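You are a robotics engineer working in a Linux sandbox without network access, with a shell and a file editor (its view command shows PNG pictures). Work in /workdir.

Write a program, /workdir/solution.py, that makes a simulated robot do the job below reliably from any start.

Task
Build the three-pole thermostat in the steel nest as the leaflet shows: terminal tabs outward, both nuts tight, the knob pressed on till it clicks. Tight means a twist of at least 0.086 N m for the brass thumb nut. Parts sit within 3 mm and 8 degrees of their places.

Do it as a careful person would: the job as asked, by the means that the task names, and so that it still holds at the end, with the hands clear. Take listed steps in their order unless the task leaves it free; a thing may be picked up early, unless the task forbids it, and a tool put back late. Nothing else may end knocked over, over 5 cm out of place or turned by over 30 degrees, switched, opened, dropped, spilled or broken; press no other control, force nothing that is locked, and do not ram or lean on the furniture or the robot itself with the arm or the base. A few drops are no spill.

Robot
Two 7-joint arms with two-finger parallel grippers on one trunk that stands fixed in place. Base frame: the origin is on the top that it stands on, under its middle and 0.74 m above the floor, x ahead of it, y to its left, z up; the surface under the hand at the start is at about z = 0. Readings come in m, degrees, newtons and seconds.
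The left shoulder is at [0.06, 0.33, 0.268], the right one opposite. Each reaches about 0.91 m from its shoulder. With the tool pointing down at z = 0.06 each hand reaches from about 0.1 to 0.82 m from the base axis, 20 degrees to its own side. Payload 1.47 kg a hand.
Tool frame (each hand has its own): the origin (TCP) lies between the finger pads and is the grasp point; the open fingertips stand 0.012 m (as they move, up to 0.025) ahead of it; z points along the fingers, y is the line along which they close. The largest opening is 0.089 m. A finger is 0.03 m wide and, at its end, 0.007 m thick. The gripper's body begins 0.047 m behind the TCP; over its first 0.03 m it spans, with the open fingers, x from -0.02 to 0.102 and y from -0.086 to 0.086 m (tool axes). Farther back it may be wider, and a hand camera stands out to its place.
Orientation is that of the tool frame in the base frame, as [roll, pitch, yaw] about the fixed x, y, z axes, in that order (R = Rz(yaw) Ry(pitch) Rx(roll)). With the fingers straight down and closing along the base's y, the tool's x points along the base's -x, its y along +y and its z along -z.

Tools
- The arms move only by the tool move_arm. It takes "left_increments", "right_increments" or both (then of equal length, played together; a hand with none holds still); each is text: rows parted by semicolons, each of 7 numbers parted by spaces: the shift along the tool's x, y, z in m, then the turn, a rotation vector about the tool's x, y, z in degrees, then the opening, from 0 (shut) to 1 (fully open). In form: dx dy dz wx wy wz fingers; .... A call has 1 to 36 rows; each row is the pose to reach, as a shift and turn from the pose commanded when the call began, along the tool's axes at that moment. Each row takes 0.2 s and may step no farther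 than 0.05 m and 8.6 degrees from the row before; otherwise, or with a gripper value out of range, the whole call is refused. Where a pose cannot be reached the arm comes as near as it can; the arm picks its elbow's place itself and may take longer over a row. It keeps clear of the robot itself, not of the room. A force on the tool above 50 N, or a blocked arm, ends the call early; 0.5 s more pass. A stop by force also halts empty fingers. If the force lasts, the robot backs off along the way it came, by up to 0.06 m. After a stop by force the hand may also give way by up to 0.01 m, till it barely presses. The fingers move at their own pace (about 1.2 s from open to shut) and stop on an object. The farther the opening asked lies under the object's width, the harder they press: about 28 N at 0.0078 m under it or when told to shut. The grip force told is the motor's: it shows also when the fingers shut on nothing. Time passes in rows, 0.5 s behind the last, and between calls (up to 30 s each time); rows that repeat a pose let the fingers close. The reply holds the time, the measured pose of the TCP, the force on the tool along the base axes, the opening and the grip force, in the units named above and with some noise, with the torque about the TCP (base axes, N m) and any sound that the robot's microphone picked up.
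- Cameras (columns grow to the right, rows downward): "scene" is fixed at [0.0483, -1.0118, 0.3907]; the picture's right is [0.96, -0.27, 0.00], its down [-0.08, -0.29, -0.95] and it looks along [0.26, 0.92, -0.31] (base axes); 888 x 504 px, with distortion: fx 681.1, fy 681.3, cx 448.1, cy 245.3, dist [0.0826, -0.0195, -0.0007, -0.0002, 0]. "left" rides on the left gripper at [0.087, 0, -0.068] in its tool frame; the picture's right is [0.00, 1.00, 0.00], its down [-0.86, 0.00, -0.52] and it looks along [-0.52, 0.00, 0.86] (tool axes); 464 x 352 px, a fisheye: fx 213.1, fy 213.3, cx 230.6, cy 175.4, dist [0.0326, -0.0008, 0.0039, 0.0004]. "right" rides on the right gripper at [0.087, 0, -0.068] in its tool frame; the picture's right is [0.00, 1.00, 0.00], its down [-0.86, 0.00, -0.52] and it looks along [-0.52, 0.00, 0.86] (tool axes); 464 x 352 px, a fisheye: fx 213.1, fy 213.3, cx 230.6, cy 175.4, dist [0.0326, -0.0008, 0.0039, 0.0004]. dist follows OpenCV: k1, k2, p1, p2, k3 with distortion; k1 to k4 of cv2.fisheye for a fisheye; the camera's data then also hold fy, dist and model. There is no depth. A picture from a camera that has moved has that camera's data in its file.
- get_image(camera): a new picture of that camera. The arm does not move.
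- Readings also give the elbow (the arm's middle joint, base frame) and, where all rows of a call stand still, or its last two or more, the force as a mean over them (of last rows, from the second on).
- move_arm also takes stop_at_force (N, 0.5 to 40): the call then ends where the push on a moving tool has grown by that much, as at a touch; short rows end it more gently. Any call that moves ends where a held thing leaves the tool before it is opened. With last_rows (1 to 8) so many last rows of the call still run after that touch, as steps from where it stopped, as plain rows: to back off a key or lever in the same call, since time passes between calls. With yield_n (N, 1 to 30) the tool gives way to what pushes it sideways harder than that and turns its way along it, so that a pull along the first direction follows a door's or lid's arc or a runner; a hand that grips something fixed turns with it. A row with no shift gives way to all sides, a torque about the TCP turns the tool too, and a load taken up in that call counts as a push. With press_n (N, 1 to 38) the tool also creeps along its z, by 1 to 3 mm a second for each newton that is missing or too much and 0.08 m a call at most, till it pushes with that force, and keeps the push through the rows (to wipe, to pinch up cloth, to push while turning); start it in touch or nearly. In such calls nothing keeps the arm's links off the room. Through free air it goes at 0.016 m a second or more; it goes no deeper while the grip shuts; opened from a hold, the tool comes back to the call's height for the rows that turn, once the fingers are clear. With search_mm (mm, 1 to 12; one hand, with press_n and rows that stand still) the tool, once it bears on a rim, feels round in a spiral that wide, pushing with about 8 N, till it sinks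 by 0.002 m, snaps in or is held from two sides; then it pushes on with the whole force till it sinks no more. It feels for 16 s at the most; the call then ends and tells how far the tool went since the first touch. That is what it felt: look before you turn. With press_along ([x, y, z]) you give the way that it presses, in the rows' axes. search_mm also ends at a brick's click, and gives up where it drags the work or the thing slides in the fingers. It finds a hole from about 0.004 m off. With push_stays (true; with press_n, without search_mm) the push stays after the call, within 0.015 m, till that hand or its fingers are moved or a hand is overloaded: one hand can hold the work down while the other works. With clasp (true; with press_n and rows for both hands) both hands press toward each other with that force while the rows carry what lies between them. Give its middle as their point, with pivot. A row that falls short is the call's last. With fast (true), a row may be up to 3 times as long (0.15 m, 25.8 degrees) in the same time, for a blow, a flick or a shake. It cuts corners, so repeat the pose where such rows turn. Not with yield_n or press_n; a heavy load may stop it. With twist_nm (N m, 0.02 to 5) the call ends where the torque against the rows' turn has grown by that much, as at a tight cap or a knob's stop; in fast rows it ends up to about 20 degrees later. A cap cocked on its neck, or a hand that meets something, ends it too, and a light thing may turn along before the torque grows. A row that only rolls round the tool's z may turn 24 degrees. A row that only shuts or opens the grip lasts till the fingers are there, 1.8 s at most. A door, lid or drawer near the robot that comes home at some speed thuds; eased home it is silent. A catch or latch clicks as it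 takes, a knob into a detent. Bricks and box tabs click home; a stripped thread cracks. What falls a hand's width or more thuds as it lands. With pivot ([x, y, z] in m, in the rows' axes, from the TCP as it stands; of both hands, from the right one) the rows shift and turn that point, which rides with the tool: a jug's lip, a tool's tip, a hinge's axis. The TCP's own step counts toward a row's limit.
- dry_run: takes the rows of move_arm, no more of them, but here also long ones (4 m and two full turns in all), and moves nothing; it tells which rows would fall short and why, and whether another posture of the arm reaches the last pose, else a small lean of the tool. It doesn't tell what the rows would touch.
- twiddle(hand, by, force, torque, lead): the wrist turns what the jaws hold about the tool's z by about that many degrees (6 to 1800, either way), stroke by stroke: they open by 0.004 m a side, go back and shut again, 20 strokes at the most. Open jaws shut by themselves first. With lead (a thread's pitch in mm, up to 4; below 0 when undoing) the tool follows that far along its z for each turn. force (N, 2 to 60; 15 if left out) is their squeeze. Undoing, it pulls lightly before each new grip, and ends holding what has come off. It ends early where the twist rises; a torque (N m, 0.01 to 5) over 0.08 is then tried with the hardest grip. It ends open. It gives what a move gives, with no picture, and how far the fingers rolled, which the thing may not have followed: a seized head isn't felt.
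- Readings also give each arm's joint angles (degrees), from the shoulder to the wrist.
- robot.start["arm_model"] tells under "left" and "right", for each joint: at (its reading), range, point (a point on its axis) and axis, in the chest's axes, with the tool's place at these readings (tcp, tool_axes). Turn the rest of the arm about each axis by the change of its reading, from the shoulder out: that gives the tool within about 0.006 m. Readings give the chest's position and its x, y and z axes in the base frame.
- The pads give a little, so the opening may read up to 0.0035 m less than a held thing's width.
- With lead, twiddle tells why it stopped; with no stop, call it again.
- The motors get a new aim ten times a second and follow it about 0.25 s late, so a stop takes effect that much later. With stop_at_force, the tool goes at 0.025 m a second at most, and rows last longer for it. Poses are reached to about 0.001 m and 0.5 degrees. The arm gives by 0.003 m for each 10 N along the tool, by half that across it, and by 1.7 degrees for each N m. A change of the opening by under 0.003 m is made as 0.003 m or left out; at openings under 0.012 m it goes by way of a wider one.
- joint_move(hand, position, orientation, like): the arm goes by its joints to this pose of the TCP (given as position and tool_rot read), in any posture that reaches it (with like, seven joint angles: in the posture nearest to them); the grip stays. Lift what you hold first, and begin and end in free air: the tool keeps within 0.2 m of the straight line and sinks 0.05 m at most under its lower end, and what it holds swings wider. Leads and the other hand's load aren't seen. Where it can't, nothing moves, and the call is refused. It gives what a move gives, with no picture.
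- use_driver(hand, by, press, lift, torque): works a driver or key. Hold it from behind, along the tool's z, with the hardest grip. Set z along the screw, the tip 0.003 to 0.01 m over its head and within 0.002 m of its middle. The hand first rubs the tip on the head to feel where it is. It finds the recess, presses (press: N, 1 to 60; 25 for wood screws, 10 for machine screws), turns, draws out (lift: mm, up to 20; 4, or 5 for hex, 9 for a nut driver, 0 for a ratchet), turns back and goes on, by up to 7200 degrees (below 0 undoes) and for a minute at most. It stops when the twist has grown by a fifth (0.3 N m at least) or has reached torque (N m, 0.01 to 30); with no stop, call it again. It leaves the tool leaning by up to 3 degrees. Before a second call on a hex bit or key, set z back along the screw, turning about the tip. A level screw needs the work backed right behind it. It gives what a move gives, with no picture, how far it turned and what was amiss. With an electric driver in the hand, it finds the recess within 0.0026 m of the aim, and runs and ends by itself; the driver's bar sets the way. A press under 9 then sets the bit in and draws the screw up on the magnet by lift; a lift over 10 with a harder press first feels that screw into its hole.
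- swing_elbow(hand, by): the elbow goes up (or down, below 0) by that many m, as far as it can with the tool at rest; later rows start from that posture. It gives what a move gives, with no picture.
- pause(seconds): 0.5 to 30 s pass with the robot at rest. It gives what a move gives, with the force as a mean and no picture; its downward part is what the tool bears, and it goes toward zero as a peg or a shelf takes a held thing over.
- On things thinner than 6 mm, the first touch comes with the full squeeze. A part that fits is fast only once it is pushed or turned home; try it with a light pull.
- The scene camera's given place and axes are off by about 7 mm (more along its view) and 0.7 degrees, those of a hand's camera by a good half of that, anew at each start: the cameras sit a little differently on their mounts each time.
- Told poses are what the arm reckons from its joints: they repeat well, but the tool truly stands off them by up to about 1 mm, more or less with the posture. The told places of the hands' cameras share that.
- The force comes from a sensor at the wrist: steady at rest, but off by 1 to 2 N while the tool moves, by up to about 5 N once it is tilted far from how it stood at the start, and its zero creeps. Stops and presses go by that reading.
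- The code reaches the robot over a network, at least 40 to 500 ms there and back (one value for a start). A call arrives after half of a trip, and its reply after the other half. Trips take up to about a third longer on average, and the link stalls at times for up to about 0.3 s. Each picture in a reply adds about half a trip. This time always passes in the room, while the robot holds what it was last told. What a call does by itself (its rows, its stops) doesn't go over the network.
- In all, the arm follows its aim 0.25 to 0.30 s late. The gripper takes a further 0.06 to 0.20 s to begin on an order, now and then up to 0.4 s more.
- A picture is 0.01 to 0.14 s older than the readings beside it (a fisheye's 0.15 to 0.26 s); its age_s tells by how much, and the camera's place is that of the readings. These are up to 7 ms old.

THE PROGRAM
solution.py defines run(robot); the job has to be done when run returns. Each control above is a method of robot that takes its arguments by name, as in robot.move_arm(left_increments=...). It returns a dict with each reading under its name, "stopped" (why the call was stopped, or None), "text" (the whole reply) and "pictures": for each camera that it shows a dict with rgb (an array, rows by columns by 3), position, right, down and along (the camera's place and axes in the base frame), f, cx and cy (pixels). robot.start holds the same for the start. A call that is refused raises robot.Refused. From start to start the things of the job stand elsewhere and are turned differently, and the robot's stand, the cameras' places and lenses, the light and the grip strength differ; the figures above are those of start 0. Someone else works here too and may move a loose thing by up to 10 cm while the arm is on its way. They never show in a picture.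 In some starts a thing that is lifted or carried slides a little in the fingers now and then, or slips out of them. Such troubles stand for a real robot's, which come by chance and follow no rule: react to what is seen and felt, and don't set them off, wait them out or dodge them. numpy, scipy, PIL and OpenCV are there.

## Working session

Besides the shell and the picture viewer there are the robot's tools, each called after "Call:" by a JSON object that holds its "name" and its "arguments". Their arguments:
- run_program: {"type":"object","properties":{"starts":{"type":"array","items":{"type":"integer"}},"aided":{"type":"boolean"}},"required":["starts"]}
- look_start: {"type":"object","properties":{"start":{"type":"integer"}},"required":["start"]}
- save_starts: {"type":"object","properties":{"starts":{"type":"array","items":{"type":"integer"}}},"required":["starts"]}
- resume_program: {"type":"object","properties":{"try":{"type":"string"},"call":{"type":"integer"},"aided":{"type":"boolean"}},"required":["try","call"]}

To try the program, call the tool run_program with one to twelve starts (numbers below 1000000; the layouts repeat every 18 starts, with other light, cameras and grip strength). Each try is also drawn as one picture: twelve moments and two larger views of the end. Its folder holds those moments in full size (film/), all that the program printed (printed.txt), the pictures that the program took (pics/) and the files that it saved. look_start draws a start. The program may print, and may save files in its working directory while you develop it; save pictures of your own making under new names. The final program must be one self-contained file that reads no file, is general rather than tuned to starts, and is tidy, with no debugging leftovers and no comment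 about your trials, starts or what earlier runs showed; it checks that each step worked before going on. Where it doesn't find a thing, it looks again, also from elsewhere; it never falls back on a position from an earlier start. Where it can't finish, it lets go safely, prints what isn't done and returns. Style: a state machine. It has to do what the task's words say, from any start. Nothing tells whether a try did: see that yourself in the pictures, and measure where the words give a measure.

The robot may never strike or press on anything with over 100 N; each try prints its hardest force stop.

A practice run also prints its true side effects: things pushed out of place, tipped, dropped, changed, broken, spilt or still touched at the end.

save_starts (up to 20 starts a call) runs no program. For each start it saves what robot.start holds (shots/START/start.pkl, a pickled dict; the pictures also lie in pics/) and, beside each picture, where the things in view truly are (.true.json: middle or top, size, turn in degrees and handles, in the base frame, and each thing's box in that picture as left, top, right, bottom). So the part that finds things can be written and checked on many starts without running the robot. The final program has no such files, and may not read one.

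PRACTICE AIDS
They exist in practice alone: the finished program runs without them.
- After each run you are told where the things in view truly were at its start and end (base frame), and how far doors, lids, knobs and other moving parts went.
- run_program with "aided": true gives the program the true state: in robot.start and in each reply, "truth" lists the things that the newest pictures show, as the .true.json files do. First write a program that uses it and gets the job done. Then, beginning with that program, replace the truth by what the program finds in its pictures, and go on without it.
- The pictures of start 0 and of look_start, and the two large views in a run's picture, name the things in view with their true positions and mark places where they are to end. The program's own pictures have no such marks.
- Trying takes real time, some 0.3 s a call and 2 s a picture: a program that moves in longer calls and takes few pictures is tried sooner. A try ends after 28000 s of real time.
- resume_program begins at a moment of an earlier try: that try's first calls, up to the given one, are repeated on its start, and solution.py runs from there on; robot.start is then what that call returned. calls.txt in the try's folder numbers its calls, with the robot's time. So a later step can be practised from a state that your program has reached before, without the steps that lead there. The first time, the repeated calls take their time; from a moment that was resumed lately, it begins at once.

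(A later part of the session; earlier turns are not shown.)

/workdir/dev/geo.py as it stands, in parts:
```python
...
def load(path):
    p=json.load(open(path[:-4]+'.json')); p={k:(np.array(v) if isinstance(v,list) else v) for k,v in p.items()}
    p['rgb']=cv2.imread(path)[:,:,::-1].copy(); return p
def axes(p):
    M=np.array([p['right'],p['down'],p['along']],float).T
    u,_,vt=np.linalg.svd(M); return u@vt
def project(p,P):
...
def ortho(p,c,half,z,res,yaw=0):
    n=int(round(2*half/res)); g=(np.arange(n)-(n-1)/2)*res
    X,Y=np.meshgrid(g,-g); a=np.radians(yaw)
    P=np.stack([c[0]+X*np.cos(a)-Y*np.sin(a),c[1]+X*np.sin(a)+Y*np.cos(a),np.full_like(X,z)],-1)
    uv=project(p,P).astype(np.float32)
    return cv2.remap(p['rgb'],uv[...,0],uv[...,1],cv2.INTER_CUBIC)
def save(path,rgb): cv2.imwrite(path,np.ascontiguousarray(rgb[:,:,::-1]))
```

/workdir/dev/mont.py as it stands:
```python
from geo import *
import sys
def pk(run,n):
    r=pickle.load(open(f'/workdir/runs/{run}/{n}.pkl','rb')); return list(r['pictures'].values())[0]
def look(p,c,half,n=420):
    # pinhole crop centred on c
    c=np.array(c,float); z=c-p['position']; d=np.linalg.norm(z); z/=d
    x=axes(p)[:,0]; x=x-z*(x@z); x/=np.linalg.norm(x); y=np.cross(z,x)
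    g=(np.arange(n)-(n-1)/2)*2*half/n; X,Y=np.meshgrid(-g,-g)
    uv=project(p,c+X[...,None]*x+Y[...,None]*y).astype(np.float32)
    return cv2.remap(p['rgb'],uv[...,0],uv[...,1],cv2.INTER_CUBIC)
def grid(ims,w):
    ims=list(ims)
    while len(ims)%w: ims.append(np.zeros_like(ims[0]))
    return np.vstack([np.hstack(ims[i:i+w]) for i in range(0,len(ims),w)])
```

View /tmp/a.png

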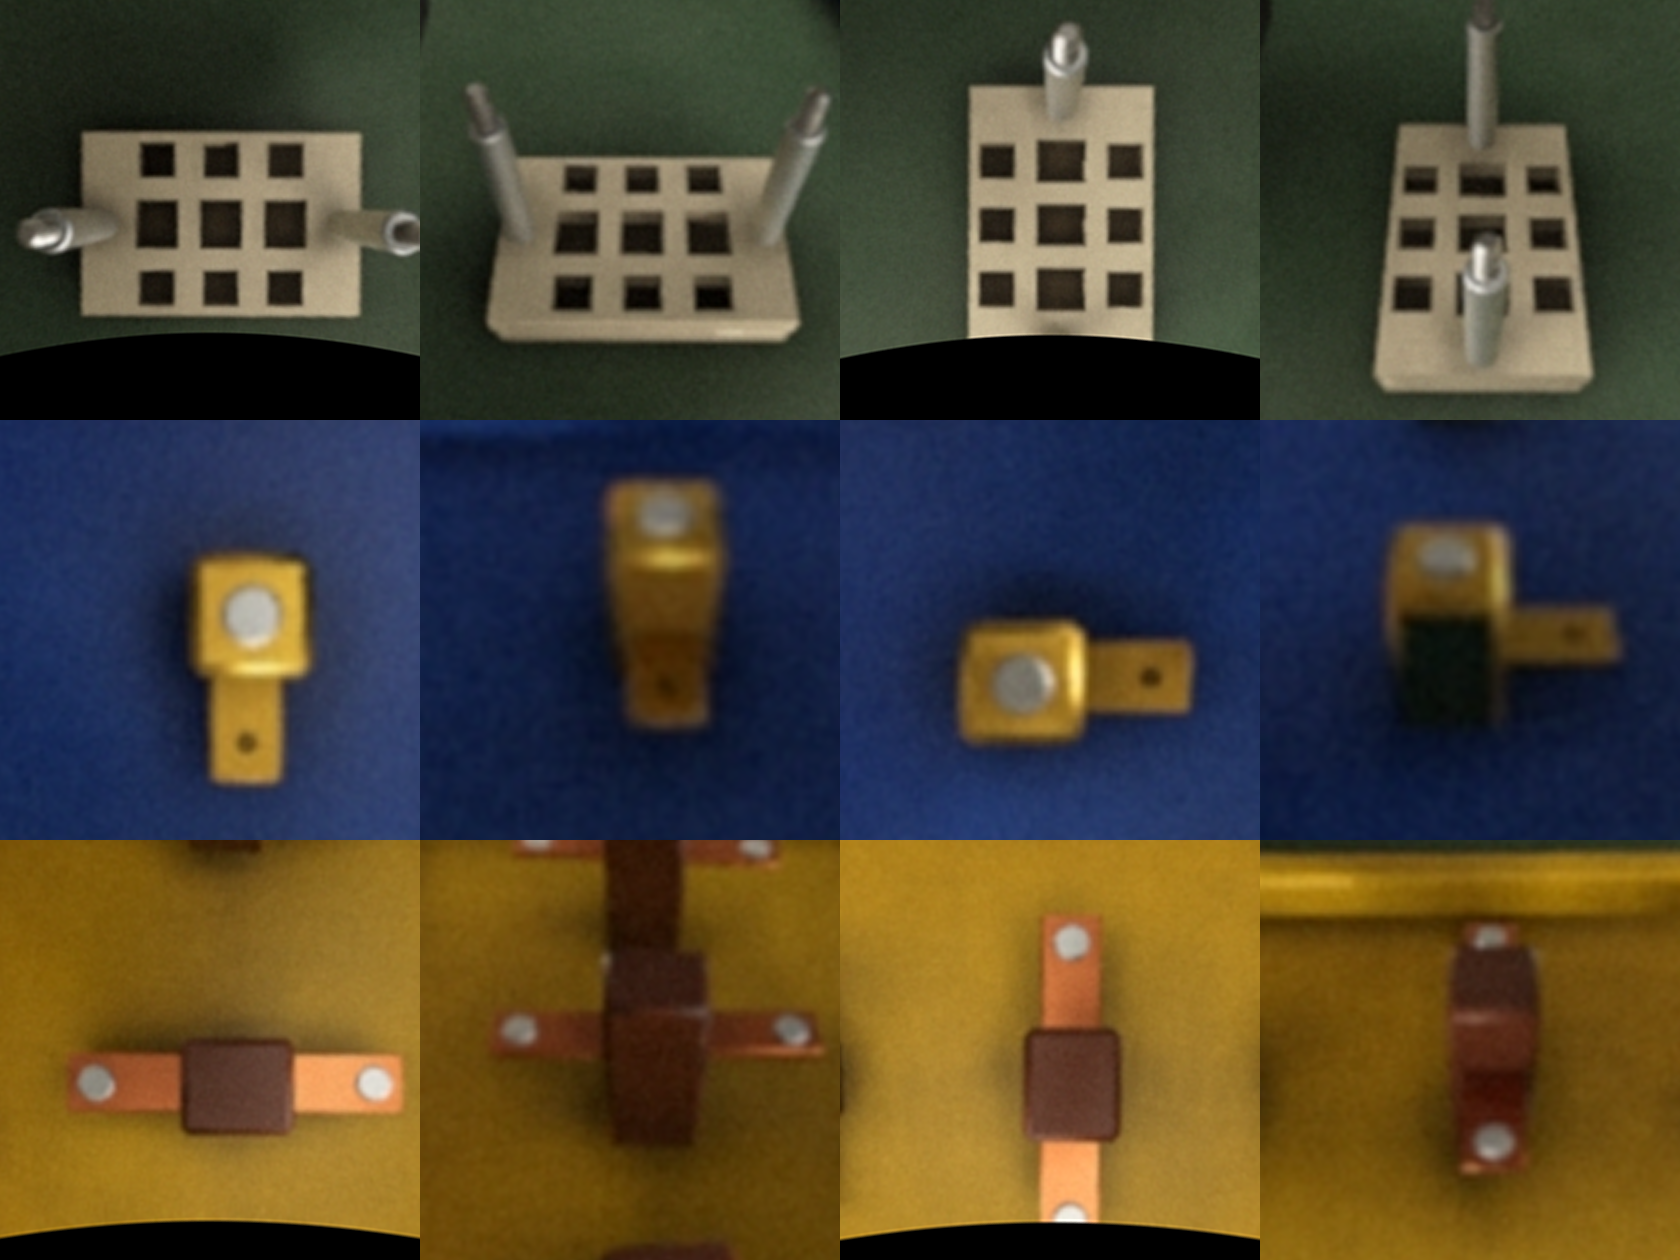

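View /tmp/b.png

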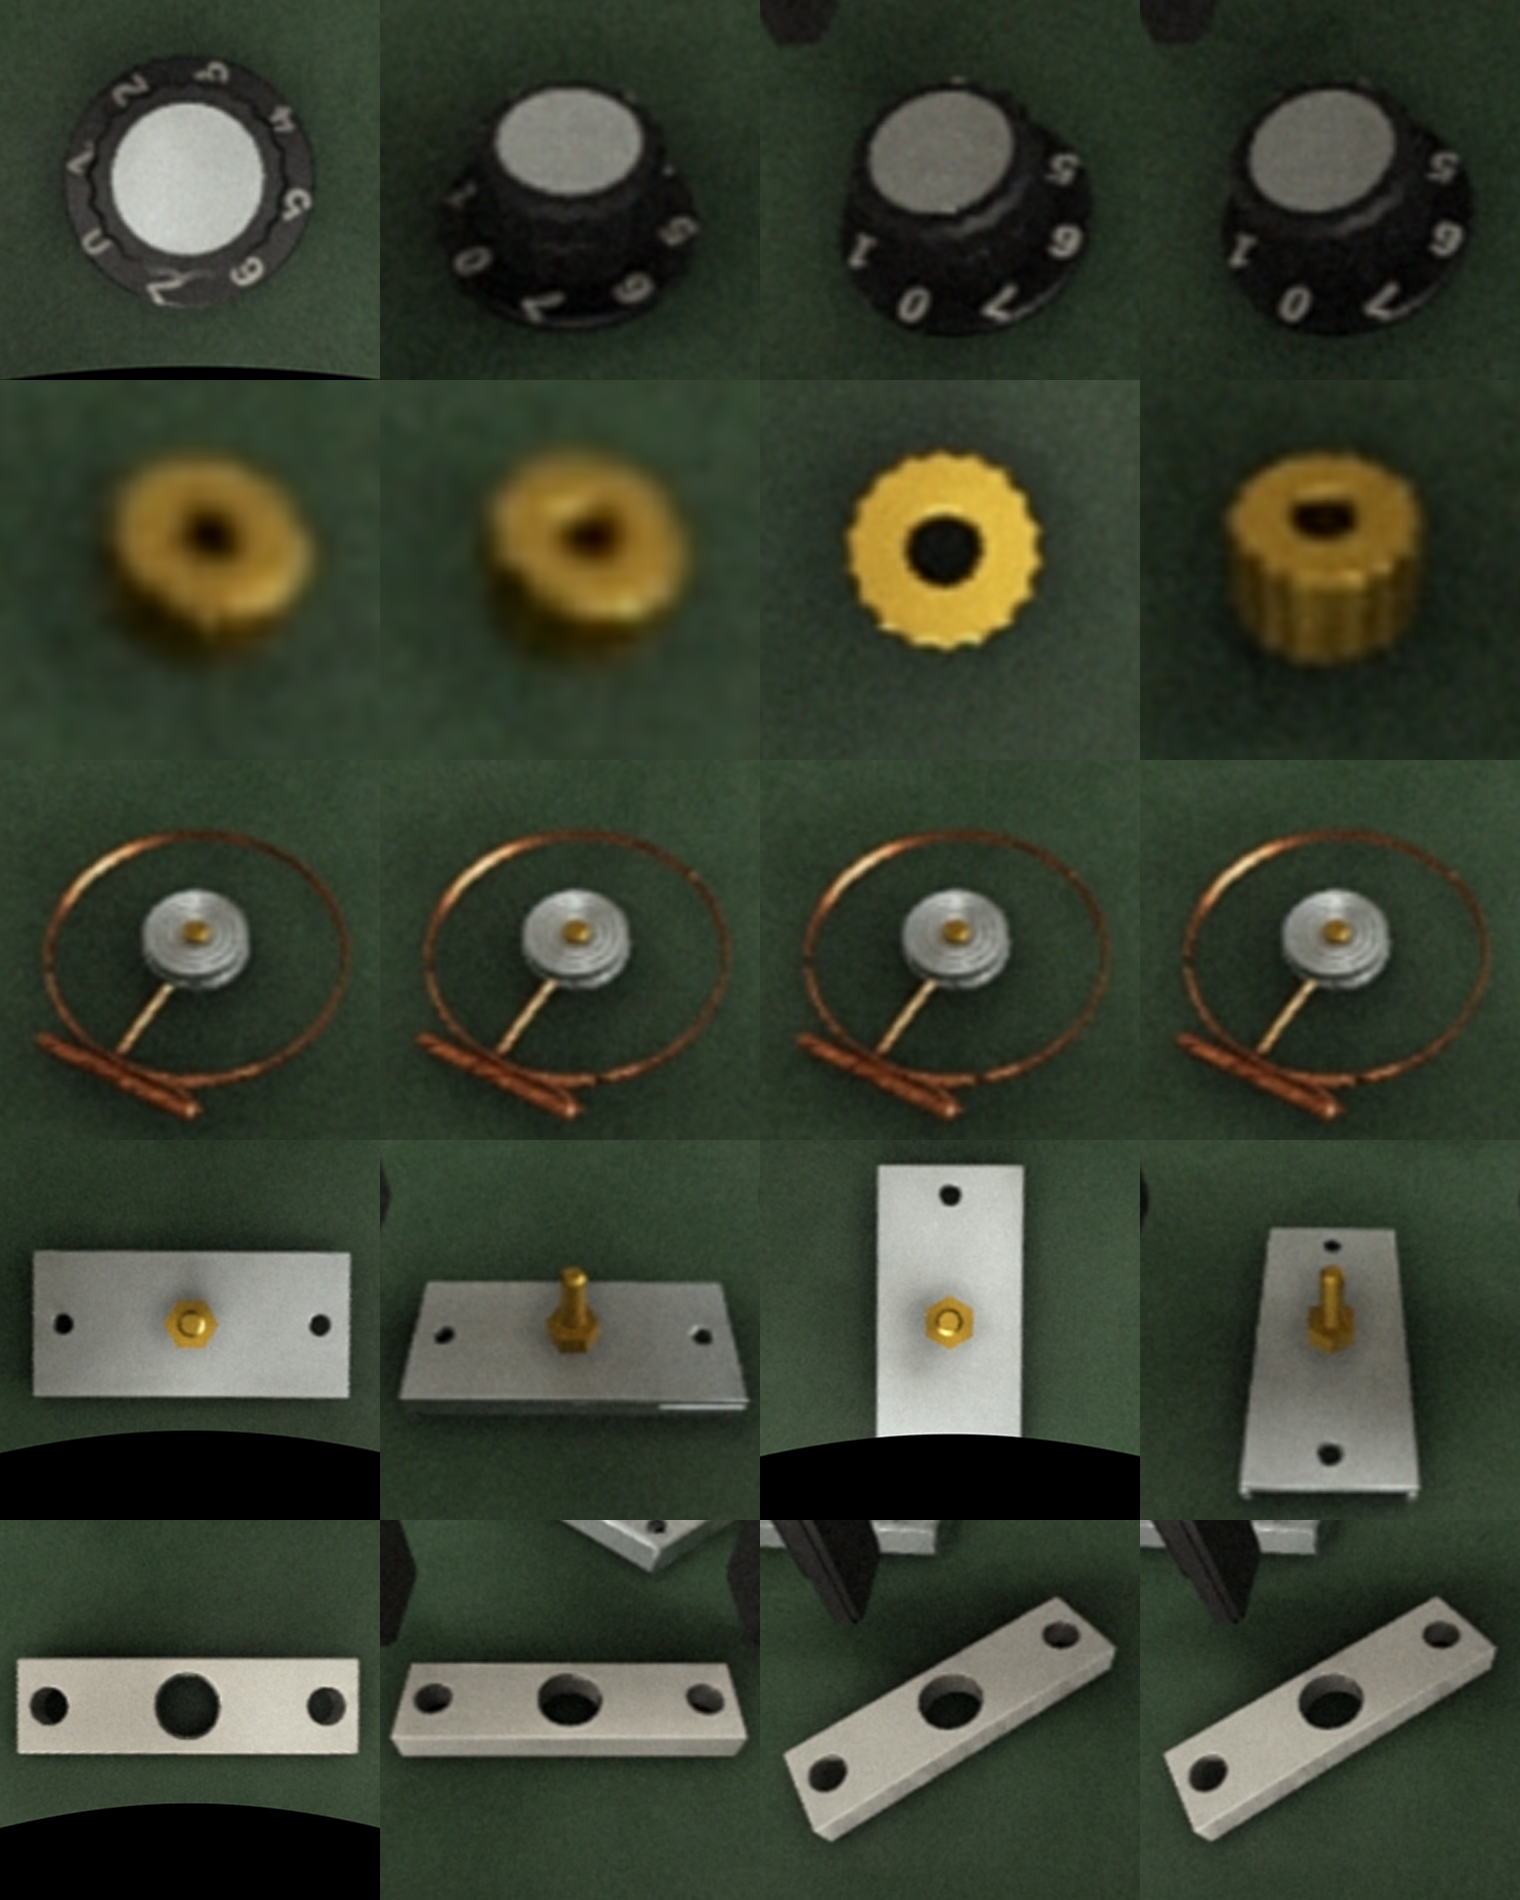

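```bash
cd /workdir/dev; grep "go right" ../runs/004_start0/printed.txt | sed 's/None F.*q/q/' | cut -c1-170; python3 -c "
from mont import *
R='004_start0'
ims=[pk(R,f'nest{k}')['rgb'] for k in (0,1,2,5,6,7)]
save('/tmp/a.png',cv2.resize(grid(ims,3),None,fx=1.3,fy=1.3,interpolation=cv2.INTER_CUBIC))
"
```

```text
go right [ 0.4 -0.3  0.2] err [-0.2 -0.2  0. ] [-0.   0.1  0. ] q [-49.9, -36.4, 48.8, 142.9, 29.2, 66.2, 160.0] [] t 4.7
go right [ 0.417 -0.165  0.07 ] err [-0.   0.1  0. ] [-0.   0.1  0. ] q [-68.7, -35.9, 94.2, 140.5, 50.5, 49.4, 168.1] [] t 7.1
go right [ 0.357 -0.165  0.05 ] err [ 0.3 -0.4  0.2] [ 0.1 -0.3  0. ] q [-53.2, -36.1, 88.5, 151.3, 55.7, 45.1, 169.1] [] t 9.7
go right [ 0.3585 -0.2144  0.1   ] err [ -0.6  34.7 -35.4] [  0.12  -0.26 -41.7 ] q [-55.1, -62.9, 84.1, 149.8, 70.6, 69.4, 175.5] [] t 12.0
go right [ 0.3165 -0.1884  0.07  ] err [41.2  8.5 -5.4] [ 6.000e-02 -2.500e-01 -1.017e+02] q [-55.1, -62.8, 84.0, 149.9, 70.5, 69.4, 175.5] [] t 13.9
go right [ 0.2443 -0.1801  0.06  ] err [113.4   0.2   4.6] [-7.000e-02 -3.000e-01 -1.517e+02] q [-55.1, -62.8, 84.0, 149.9, 70.5, 69.4, 175.5] [] t 15.8
go right [ 0.33  -0.252  0.05 ] err [27.7 72.1 14.6] [  0.11  -0.21 -71.7 ] q [-55.1, -62.8, 84.0, 149.9, 70.5, 69.4, 175.5] [] t 17.8
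go right [ 0.367 -0.165  0.15 ] err [ 0.2 -0.3  0.6] [-0.3 -0.3  0.2] q [-51.4, -60.2, 69.3, 143.5, 56.6, 77.2, 163.4] [] t 20.5
go right [ 0.3485 -0.133   0.07  ] err [-0.6 -0.  -0.4] [-0.4  0.4 -0.3] q [-48.8, -47.8, 85.2, 147.6, 60.6, 58.2, 110.1] [] t 24.3
go right [ 0.3479 -0.133   0.13  ] err [-0.8 -0.4  0.3] [ 0.3 -0.2 -0.1] q [-42.3, -50.7, 71.9, 145.5, 52.7, 67.5, 113.1] [] t 26.4
go right [ 0.413 -0.23   0.13 ] err [ 0.   0.1 -0.3] [-0.1  0.3  0.2] q [-67.3, -54.9, 75.6, 141.4, 56.8, 71.5, 152.6] [] t 29.0
go right [ 0.5  -0.23  0.04] err [ 0.1 -0.4  0.6] [ 0.1 -0.1  0. ] q [-93.9, -56.2, 101.8, 127.2, 67.3, 61.7, 148.3] [] t 31.1
go right [ 0.415 -0.23   0.04 ] err [ 0.3  0.  -0.5] [ 0.1 -0.1  0.1] q [-75.7, -52.9, 94.4, 143.9, 68.9, 58.2, 148.1] [] t 33.7
go right [ 0.413 -0.317  0.04 ] err [ 1.8 49.5  0. ] [ -0.13  -0.28 -50.9 ] q [-79.5, -86.2, 87.4, 144.3, 85.7, 88.2, 175.3] [] t 36.5
go right [ 0.413 -0.232  0.04 ] err [  1.7 -35.4  -0.1] [ -0.09  -0.19 -50.6 ] q [-80.3, -98.1, 85.0, 144.2, 90.8, 99.3, 175.3] [] t 38.4
go right [ 0.4147 -0.2674  0.13  ] err [-0.2 -0.4  0.2] [-0.1  0.  -0. ] q [-84.4, -93.9, 69.8, 140.3, 76.8, 105.7, 173.6] [] t 40.8
go right [ 0.395 -0.363  0.13 ] err [16.5 80.2  0.4] [ 4.00e-02  1.00e-01 -4.33e+01] q [-96.7, -115.8, 61.1, 140.3, 86.0, 127.9, 175.2] [] t 42.2
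go right [ 0.395 -0.45   0.025] err [ 15.8 161.  103.3] [-2.00e-02  2.30e-01 -4.22e+01] q [-97.1, -115.7, 61.7, 140.7, 86.0, 127.5, 175.2] [] t 43.5
go right [ 0.395 -0.365  0.025] err [ 15.3  74.9 102.3] [-2.00e-02  2.30e-01 -4.18e+01] q [-97.0, -115.8, 61.9, 140.8, 86.2, 127.4, 175.6] [] t 45.4
go right [ 0.482 -0.363  0.025] err [-0.1  0.  -0.5] [-0.2  0.3  0. ] q [-104.9, -96.1, 87.3, 131.4, 92.7, 96.4, 124.0] [] t 48.9
go right [ 0.397 -0.363  0.025] err [-0.1 -0.3 -0.2] [-0.  -0.2 -0.1] q [-91.8, -96.9, 88.4, 148.6, 92.4, 96.7, 119.8] [] t 51.5
go right [ 0.3969 -0.3633  0.13  ] err [-0.4  0.4  0.4] [0. 0. 0.] q [-96.1, -92.9, 69.1, 144.3, 74.6, 104.3, 118.1] [] t 53.9
go right [ 0.492 -0.486  0.13 ] err [-25.3  32.5  -0.7] [  0.06  -0.22 -24.1 ] q [-124.2, -102.0, 67.7, 127.4, 86.0, 114.6, 175.7] [] t 56.7
go right [ 0.492 -0.573  0.04 ] err [-24.9 117.7  86.5] [  0.18  -0.14 -24.2 ] q [-128.5, -110.5, 63.3, 127.2, 91.4, 123.1, 175.3] [] t 58.0
go right [ 0.492 -0.488  0.04 ] err [-24.8  32.9  86.5] [  0.2   -0.04 -24.3 ] q [-128.5, -110.4, 63.3, 127.2, 91.3, 123.1, 175.3] [] t 60.0
go right [ 0.4063 -0.5011  0.04  ] err [60.9 46.  86.5] [   0.14   -0.18 -104.3 ] q [-128.5, -110.4, 63.3, 127.2, 91.3, 123.1, 175.3] [] t 61.9
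go right [ 0.49   -0.4863  0.04  ] err [-22.8  31.2  86.5] [   0.14   -0.18 -104.3 ] q [-128.5, -110.4, 63.3, 127.2, 91.3, 123.1, 175.3] [] t 63.9
go right [ 0.4672 -0.4551  0.13  ] err [-0.4 -0.1 -0.2] [0.  0.  0.1] q [-128.0, -108.7, 63.7, 127.0, 90.0, 121.8, 175.1] [] t 65.8
go right [ 0.331 -0.487  0.13 ] err [-0.5  1.1  0.5] [-0.2  0.3  0.1] q [-118.5, -97.4, 67.1, 148.6, 74.1, 108.5, 165.0] [] t 67.6
go right [ 0.3564 -0.5702  0.05  ] err [-0.2 -1.1 -0.1] [ 0.3 -0.3  0.1] q [-133.3, -97.7, 83.2, 139.6, 89.6, 99.9, 160.5] [] t 69.7
go right [ 0.3316 -0.4889  0.05  ] err [-0.3 -0.4  0.8] [-0.1  0.1 -0.1] q [-113.3, -95.3, 83.4, 152.6, 86.6, 97.9, 167.2] [] t 72.3
go right [ 0.4142 -0.4616  0.05  ] err [ 0.9  0.3 -0.7] [-0.2 -0.   0. ] q [-113.9, -93.3, 84.3, 140.2, 87.7, 96.4, 89.0] [] t 76.8
go right [ 0.3329 -0.4864  0.05  ] err [-0.5  0.2  0.4] [ 0.4  0.2 -0.1] q [-111.8, -93.9, 83.7, 152.8, 86.1, 95.9, 78.3] [] t 79.4
go right [ 0.3324 -0.4862  0.13  ] err [-0.6 -0.2  0.3] [-0.  -0.1  0.1] q [-115.1, -91.3, 68.3, 149.0, 71.8, 101.6, 77.2] [] t 81.5
go right [ 0.222 -0.238  0.13 ] err [ 0.  -0.4 -0.4] [ 0.1 -0.1  0.1] q [-6.8, -73.7, 40.2, 174.4, 39.3, 77.9, 131.0] [] t 85.2
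go right [ 0.2824 -0.1754  0.03  ] err [0.4 0.4 0.6] [-0.4  0.1 -0.2] q [-13.6, -17.3, 57.3, 167.2, 34.8, 26.6, 144.4] [] t 87.6
go right [ 0.2234 -0.2366  0.03  ] err [14.2 15.4 -0.7] [ 0.3 -0.2 -0.1] q [16.7, -27.4, 25.6, 180.7, 25.9, 26.5, 150.1] [] t 90.5
go right [ 0.2846 -0.2984  0.03  ] err [-27.5  46.2  -0.8] [-1.40e-01 -5.00e-02 -5.38e+01] q [4.9, -26.3, 27.2, 179.7, 27.2, 26.5, 175.2] [] t 93.4
go right [ 0.2234 -0.2394  0.03  ] err [ 33.6 -12.7  -0.8] [-1.40e-01 -5.00e-02 -5.39e+01] q [4.9, -26.3, 27.2, 179.7, 27.2, 26.5, 175.2] [] t 95.3
go right [ 0.257  -0.2521  0.2   ] err [-0.3  0.2  0.4] [ 0.  -0.1 -0. ] q [-15.7, -65.2, 29.9, 162.0, 27.4, 80.8, 163.3] [] t 98.0
go right [ 0.35 -0.35  0.25] err [ 0.  -0.7 -0.6] [-0.  -0.   0.1] q [-34.9, -41.1, 24.8, 145.2, 16.7, 73.9, 159.5] [] t 100.2
```

View /tmp/a.png

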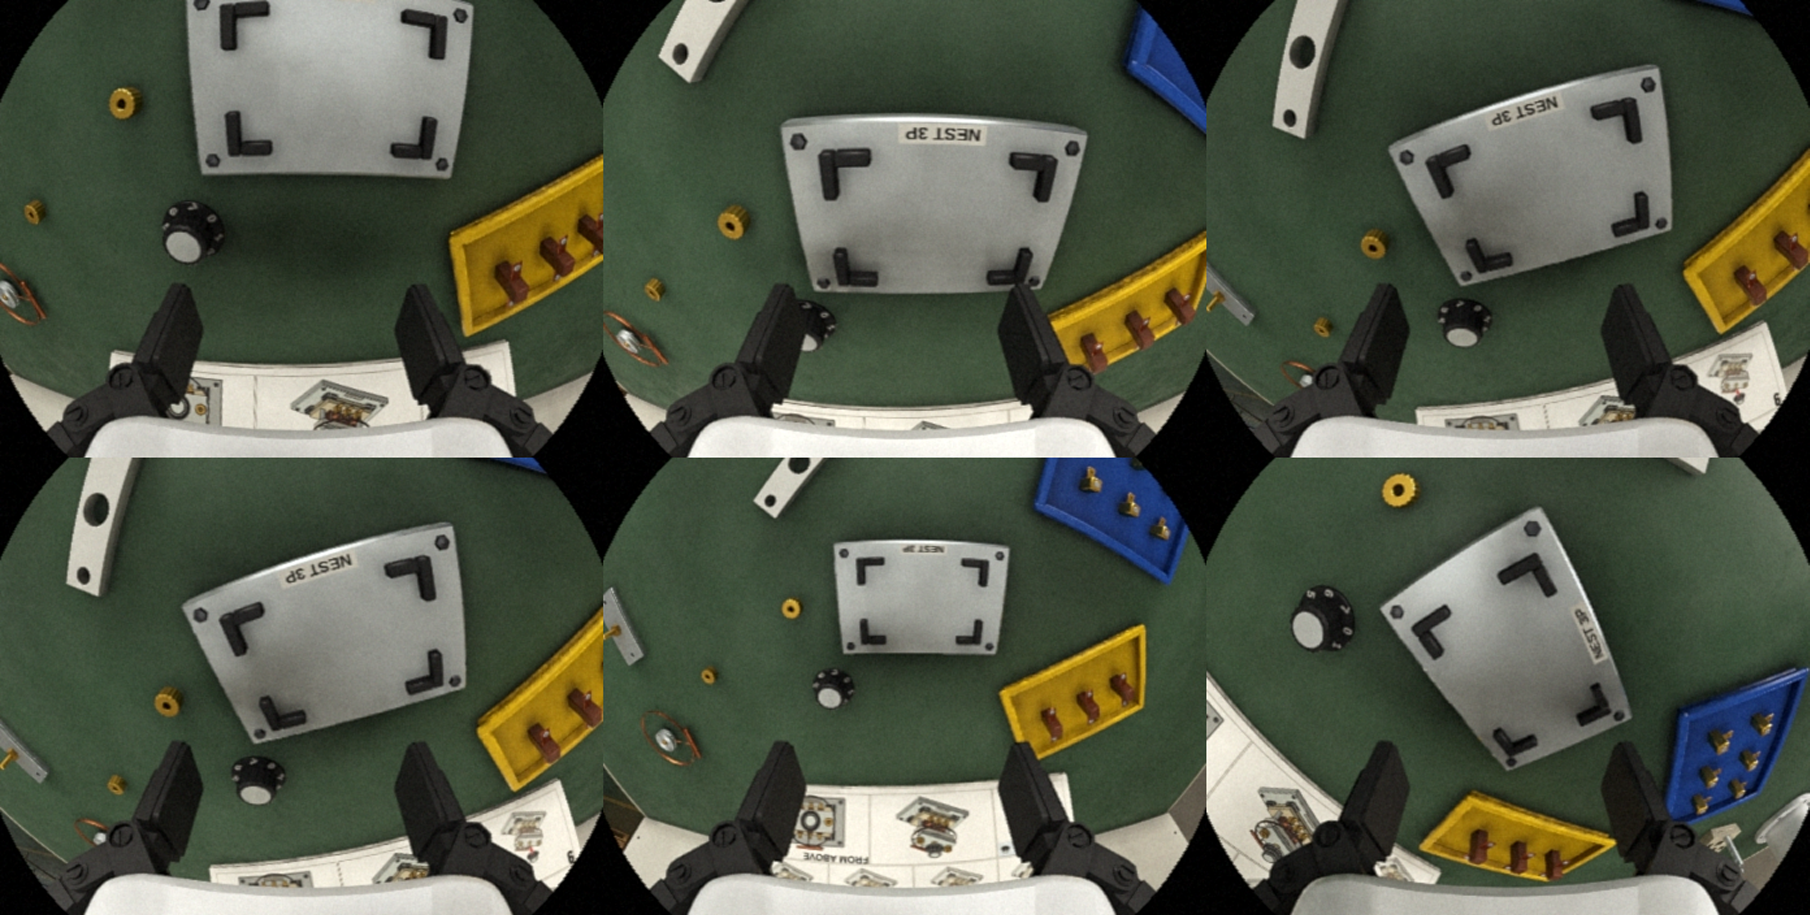

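```bash
cd /workdir/dev; python3 -c "
from mont import *
R='004_start0'
ims=[]
for k in (1,7):
    p=pk(R,f'nest{k}')
    o=ortho(p,(0.33,-0.165),0.08,0.008,0.0002,-90).copy()
    for g in range(0,800,50):
        o[g,::4]=(255,0,0); o[::4,g]=(255,0,0)
    ims.append(o)
save('/tmp/a.png',np.hstack(ims))
import glob,pickle
# camera in tool
prev=None
for k in range(8):
    p=pk(R,f'nest{k}'); print(p['position'],p['right'],p['down'],p['along'])
"; grep -n "left" ../runs/004_start0/printed.txt | head -5
```

```text
[ 0.3307 -0.1653  0.1379] [6.e-04 1.e+00 2.e-04] [ 8.576e-01 -6.000e-04  5.144e-01] [ 5.144e-01 -1.000e-04 -8.576e-01]
[ 0.2702 -0.1653  0.1173] [ 3.0e-04  1.0e+00 -2.1e-03] [0.8537 0.0009 0.5208] [ 0.5208 -0.0019 -0.8537]
[ 0.2757 -0.1528  0.1324] [ 0.314   0.9494 -0.0045] [ 0.8124 -0.2662  0.5188] [ 0.4913 -0.1666 -0.8549]
[ 0.2757 -0.1528  0.1324] [ 0.3137  0.9495 -0.0045] [ 0.8125 -0.266   0.5186] [ 0.4913 -0.1664 -0.855 ]
[ 0.2757 -0.1528  0.1324] [ 0.3137  0.9495 -0.0045] [ 0.8125 -0.266   0.5186] [ 0.4913 -0.1664 -0.855 ]
[ 0.2757 -0.1528  0.1324] [ 0.3137  0.9495 -0.0045] [ 0.8125 -0.266   0.5186] [ 0.4913 -0.1664 -0.855 ]
[ 0.2802 -0.1658  0.2181] [0.0038 1.     0.0043] [ 0.8537 -0.0055  0.5207] [ 0.5207  0.0018 -0.8537]
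[ 0.3057 -0.2082  0.1381] [-0.8683  0.4961  0.0069] [0.4296 0.745  0.5103] [ 0.248  0.446 -0.86 ]
1:go left [0.35 0.3  0.27] err [-0.7  0.4  0. ] [ 0.1 -0.  -0. ] None F [-0.3, 0.2, 0.1] w 0.0888 0.1 q [15.0, -37.7, -7.2, 142.6, -4.5, 74.9, -169.5] [] t 2.6
43:go left [0.3499 0.2999 0.15  ] err [-0.7 -0.5 -0.6] [-0.   0.2  0. ] None F [-0.6, 0.0, 0.0] w 0.0888 0.1 q [18.5, -30.7, -12.6, 158.3, -8.1, 52.3, -167.4] [] t 101.8
44:go left [0.222 0.233 0.15 ] err [ 0.2  0.9 -0.2] [ 0.  -0.3  0.1] None F [0.1, -0.2, -0.2] w 0.0888 0.1 q [51.5, -65.9, -21.9, 173.3, -21.1, 71.9, -165.1] [] t 103.8
45:go left [0.2941 0.1844 0.09  ] err [0.3 0.1 0.1] [ 0.   0.1 -0. ] None F [-0.4, -0.2, -0.2] w 0.0888 0.1 q [64.3, -29.3, -37.1, 165.0, -26.0, 42.3, -163.2] [] t 105.9
46:go left [0.2237 0.2319 0.09  ] err [0.  0.2 0.2] [ 0.   0.  -0.1] None F [0.2, 0.1, 0.3] w 0.0888 0.1 q [52.9, -57.8, -32.2, 179.5, -32.1, 58.3, -161.4] [] t 108.6
```

View /tmp/a.png

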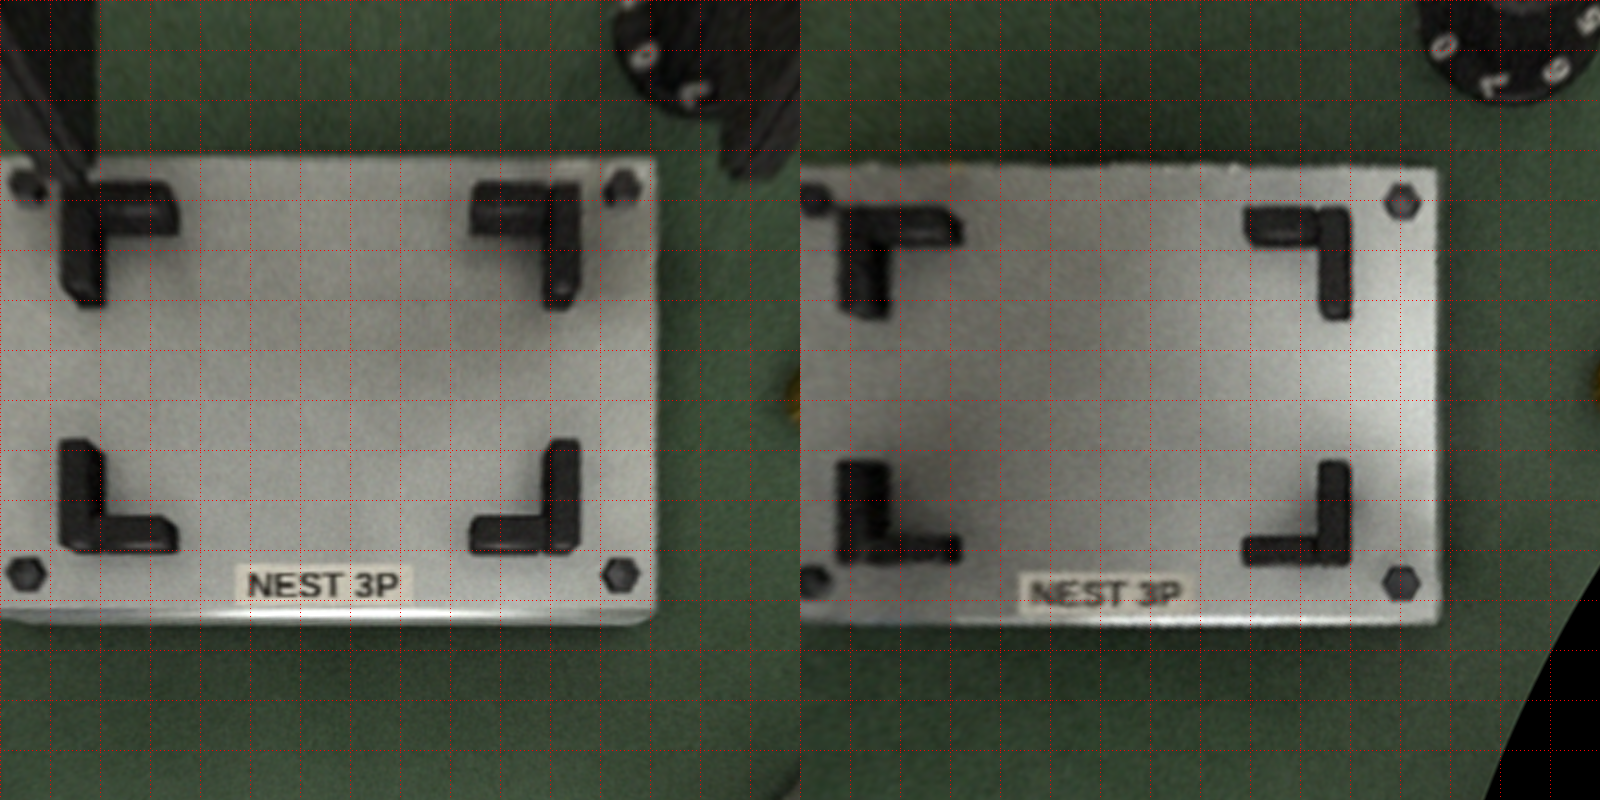

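```bash
cd /workdir/dev; python3 -c "
from mont import *
ims=[]
for i in (0,3,5,10,13,4):
    p=load(f'../shots/{i}/pics/000_scene.png')
    n=560; g=(np.arange(n)-(n-1)/2)*0.003
    X,Y=np.meshgrid(g,-g); P=np.stack([0.4+Y,-X,0*X],-1)
    q=(P-p['position'])@axes(p)
    uv=project(p,P).astype(np.float32); uv[(q[...,2]<0.1)|(np.hypot(q[...,0],q[...,1])>q[...,2])]=-10
    o=cv2.remap(p['rgb'],uv[...,0],uv[...,1],cv2.INTER_LINEAR)
    for v in np.arange(-0.8,1.3,0.2):
        r=int(round((n-1)/2-(v-0.4)/0.003)); c=int(round((n-1)/2-v/0.003))
        if 0<=r<n: o[r,::3]=(255,0,0); cv2.putText(o,'%.1f'%v,(0,r),0,0.4,(255,255,0))
        if 0<=c<n: o[::3,c]=(255,0,0); cv2.putText(o,'%.1f'%v,(c,n-3),0,0.4,(255,255,0))
    for y in (0.33,-0.33): cv2.circle(o,(int((n-1)/2-y/0.003),int((n-1)/2+0.34/0.003)),21,(0,255,255))
    ims.append(o)
save('/tmp/a.png',grid(ims,3))
"
```

```text
(no output)
```

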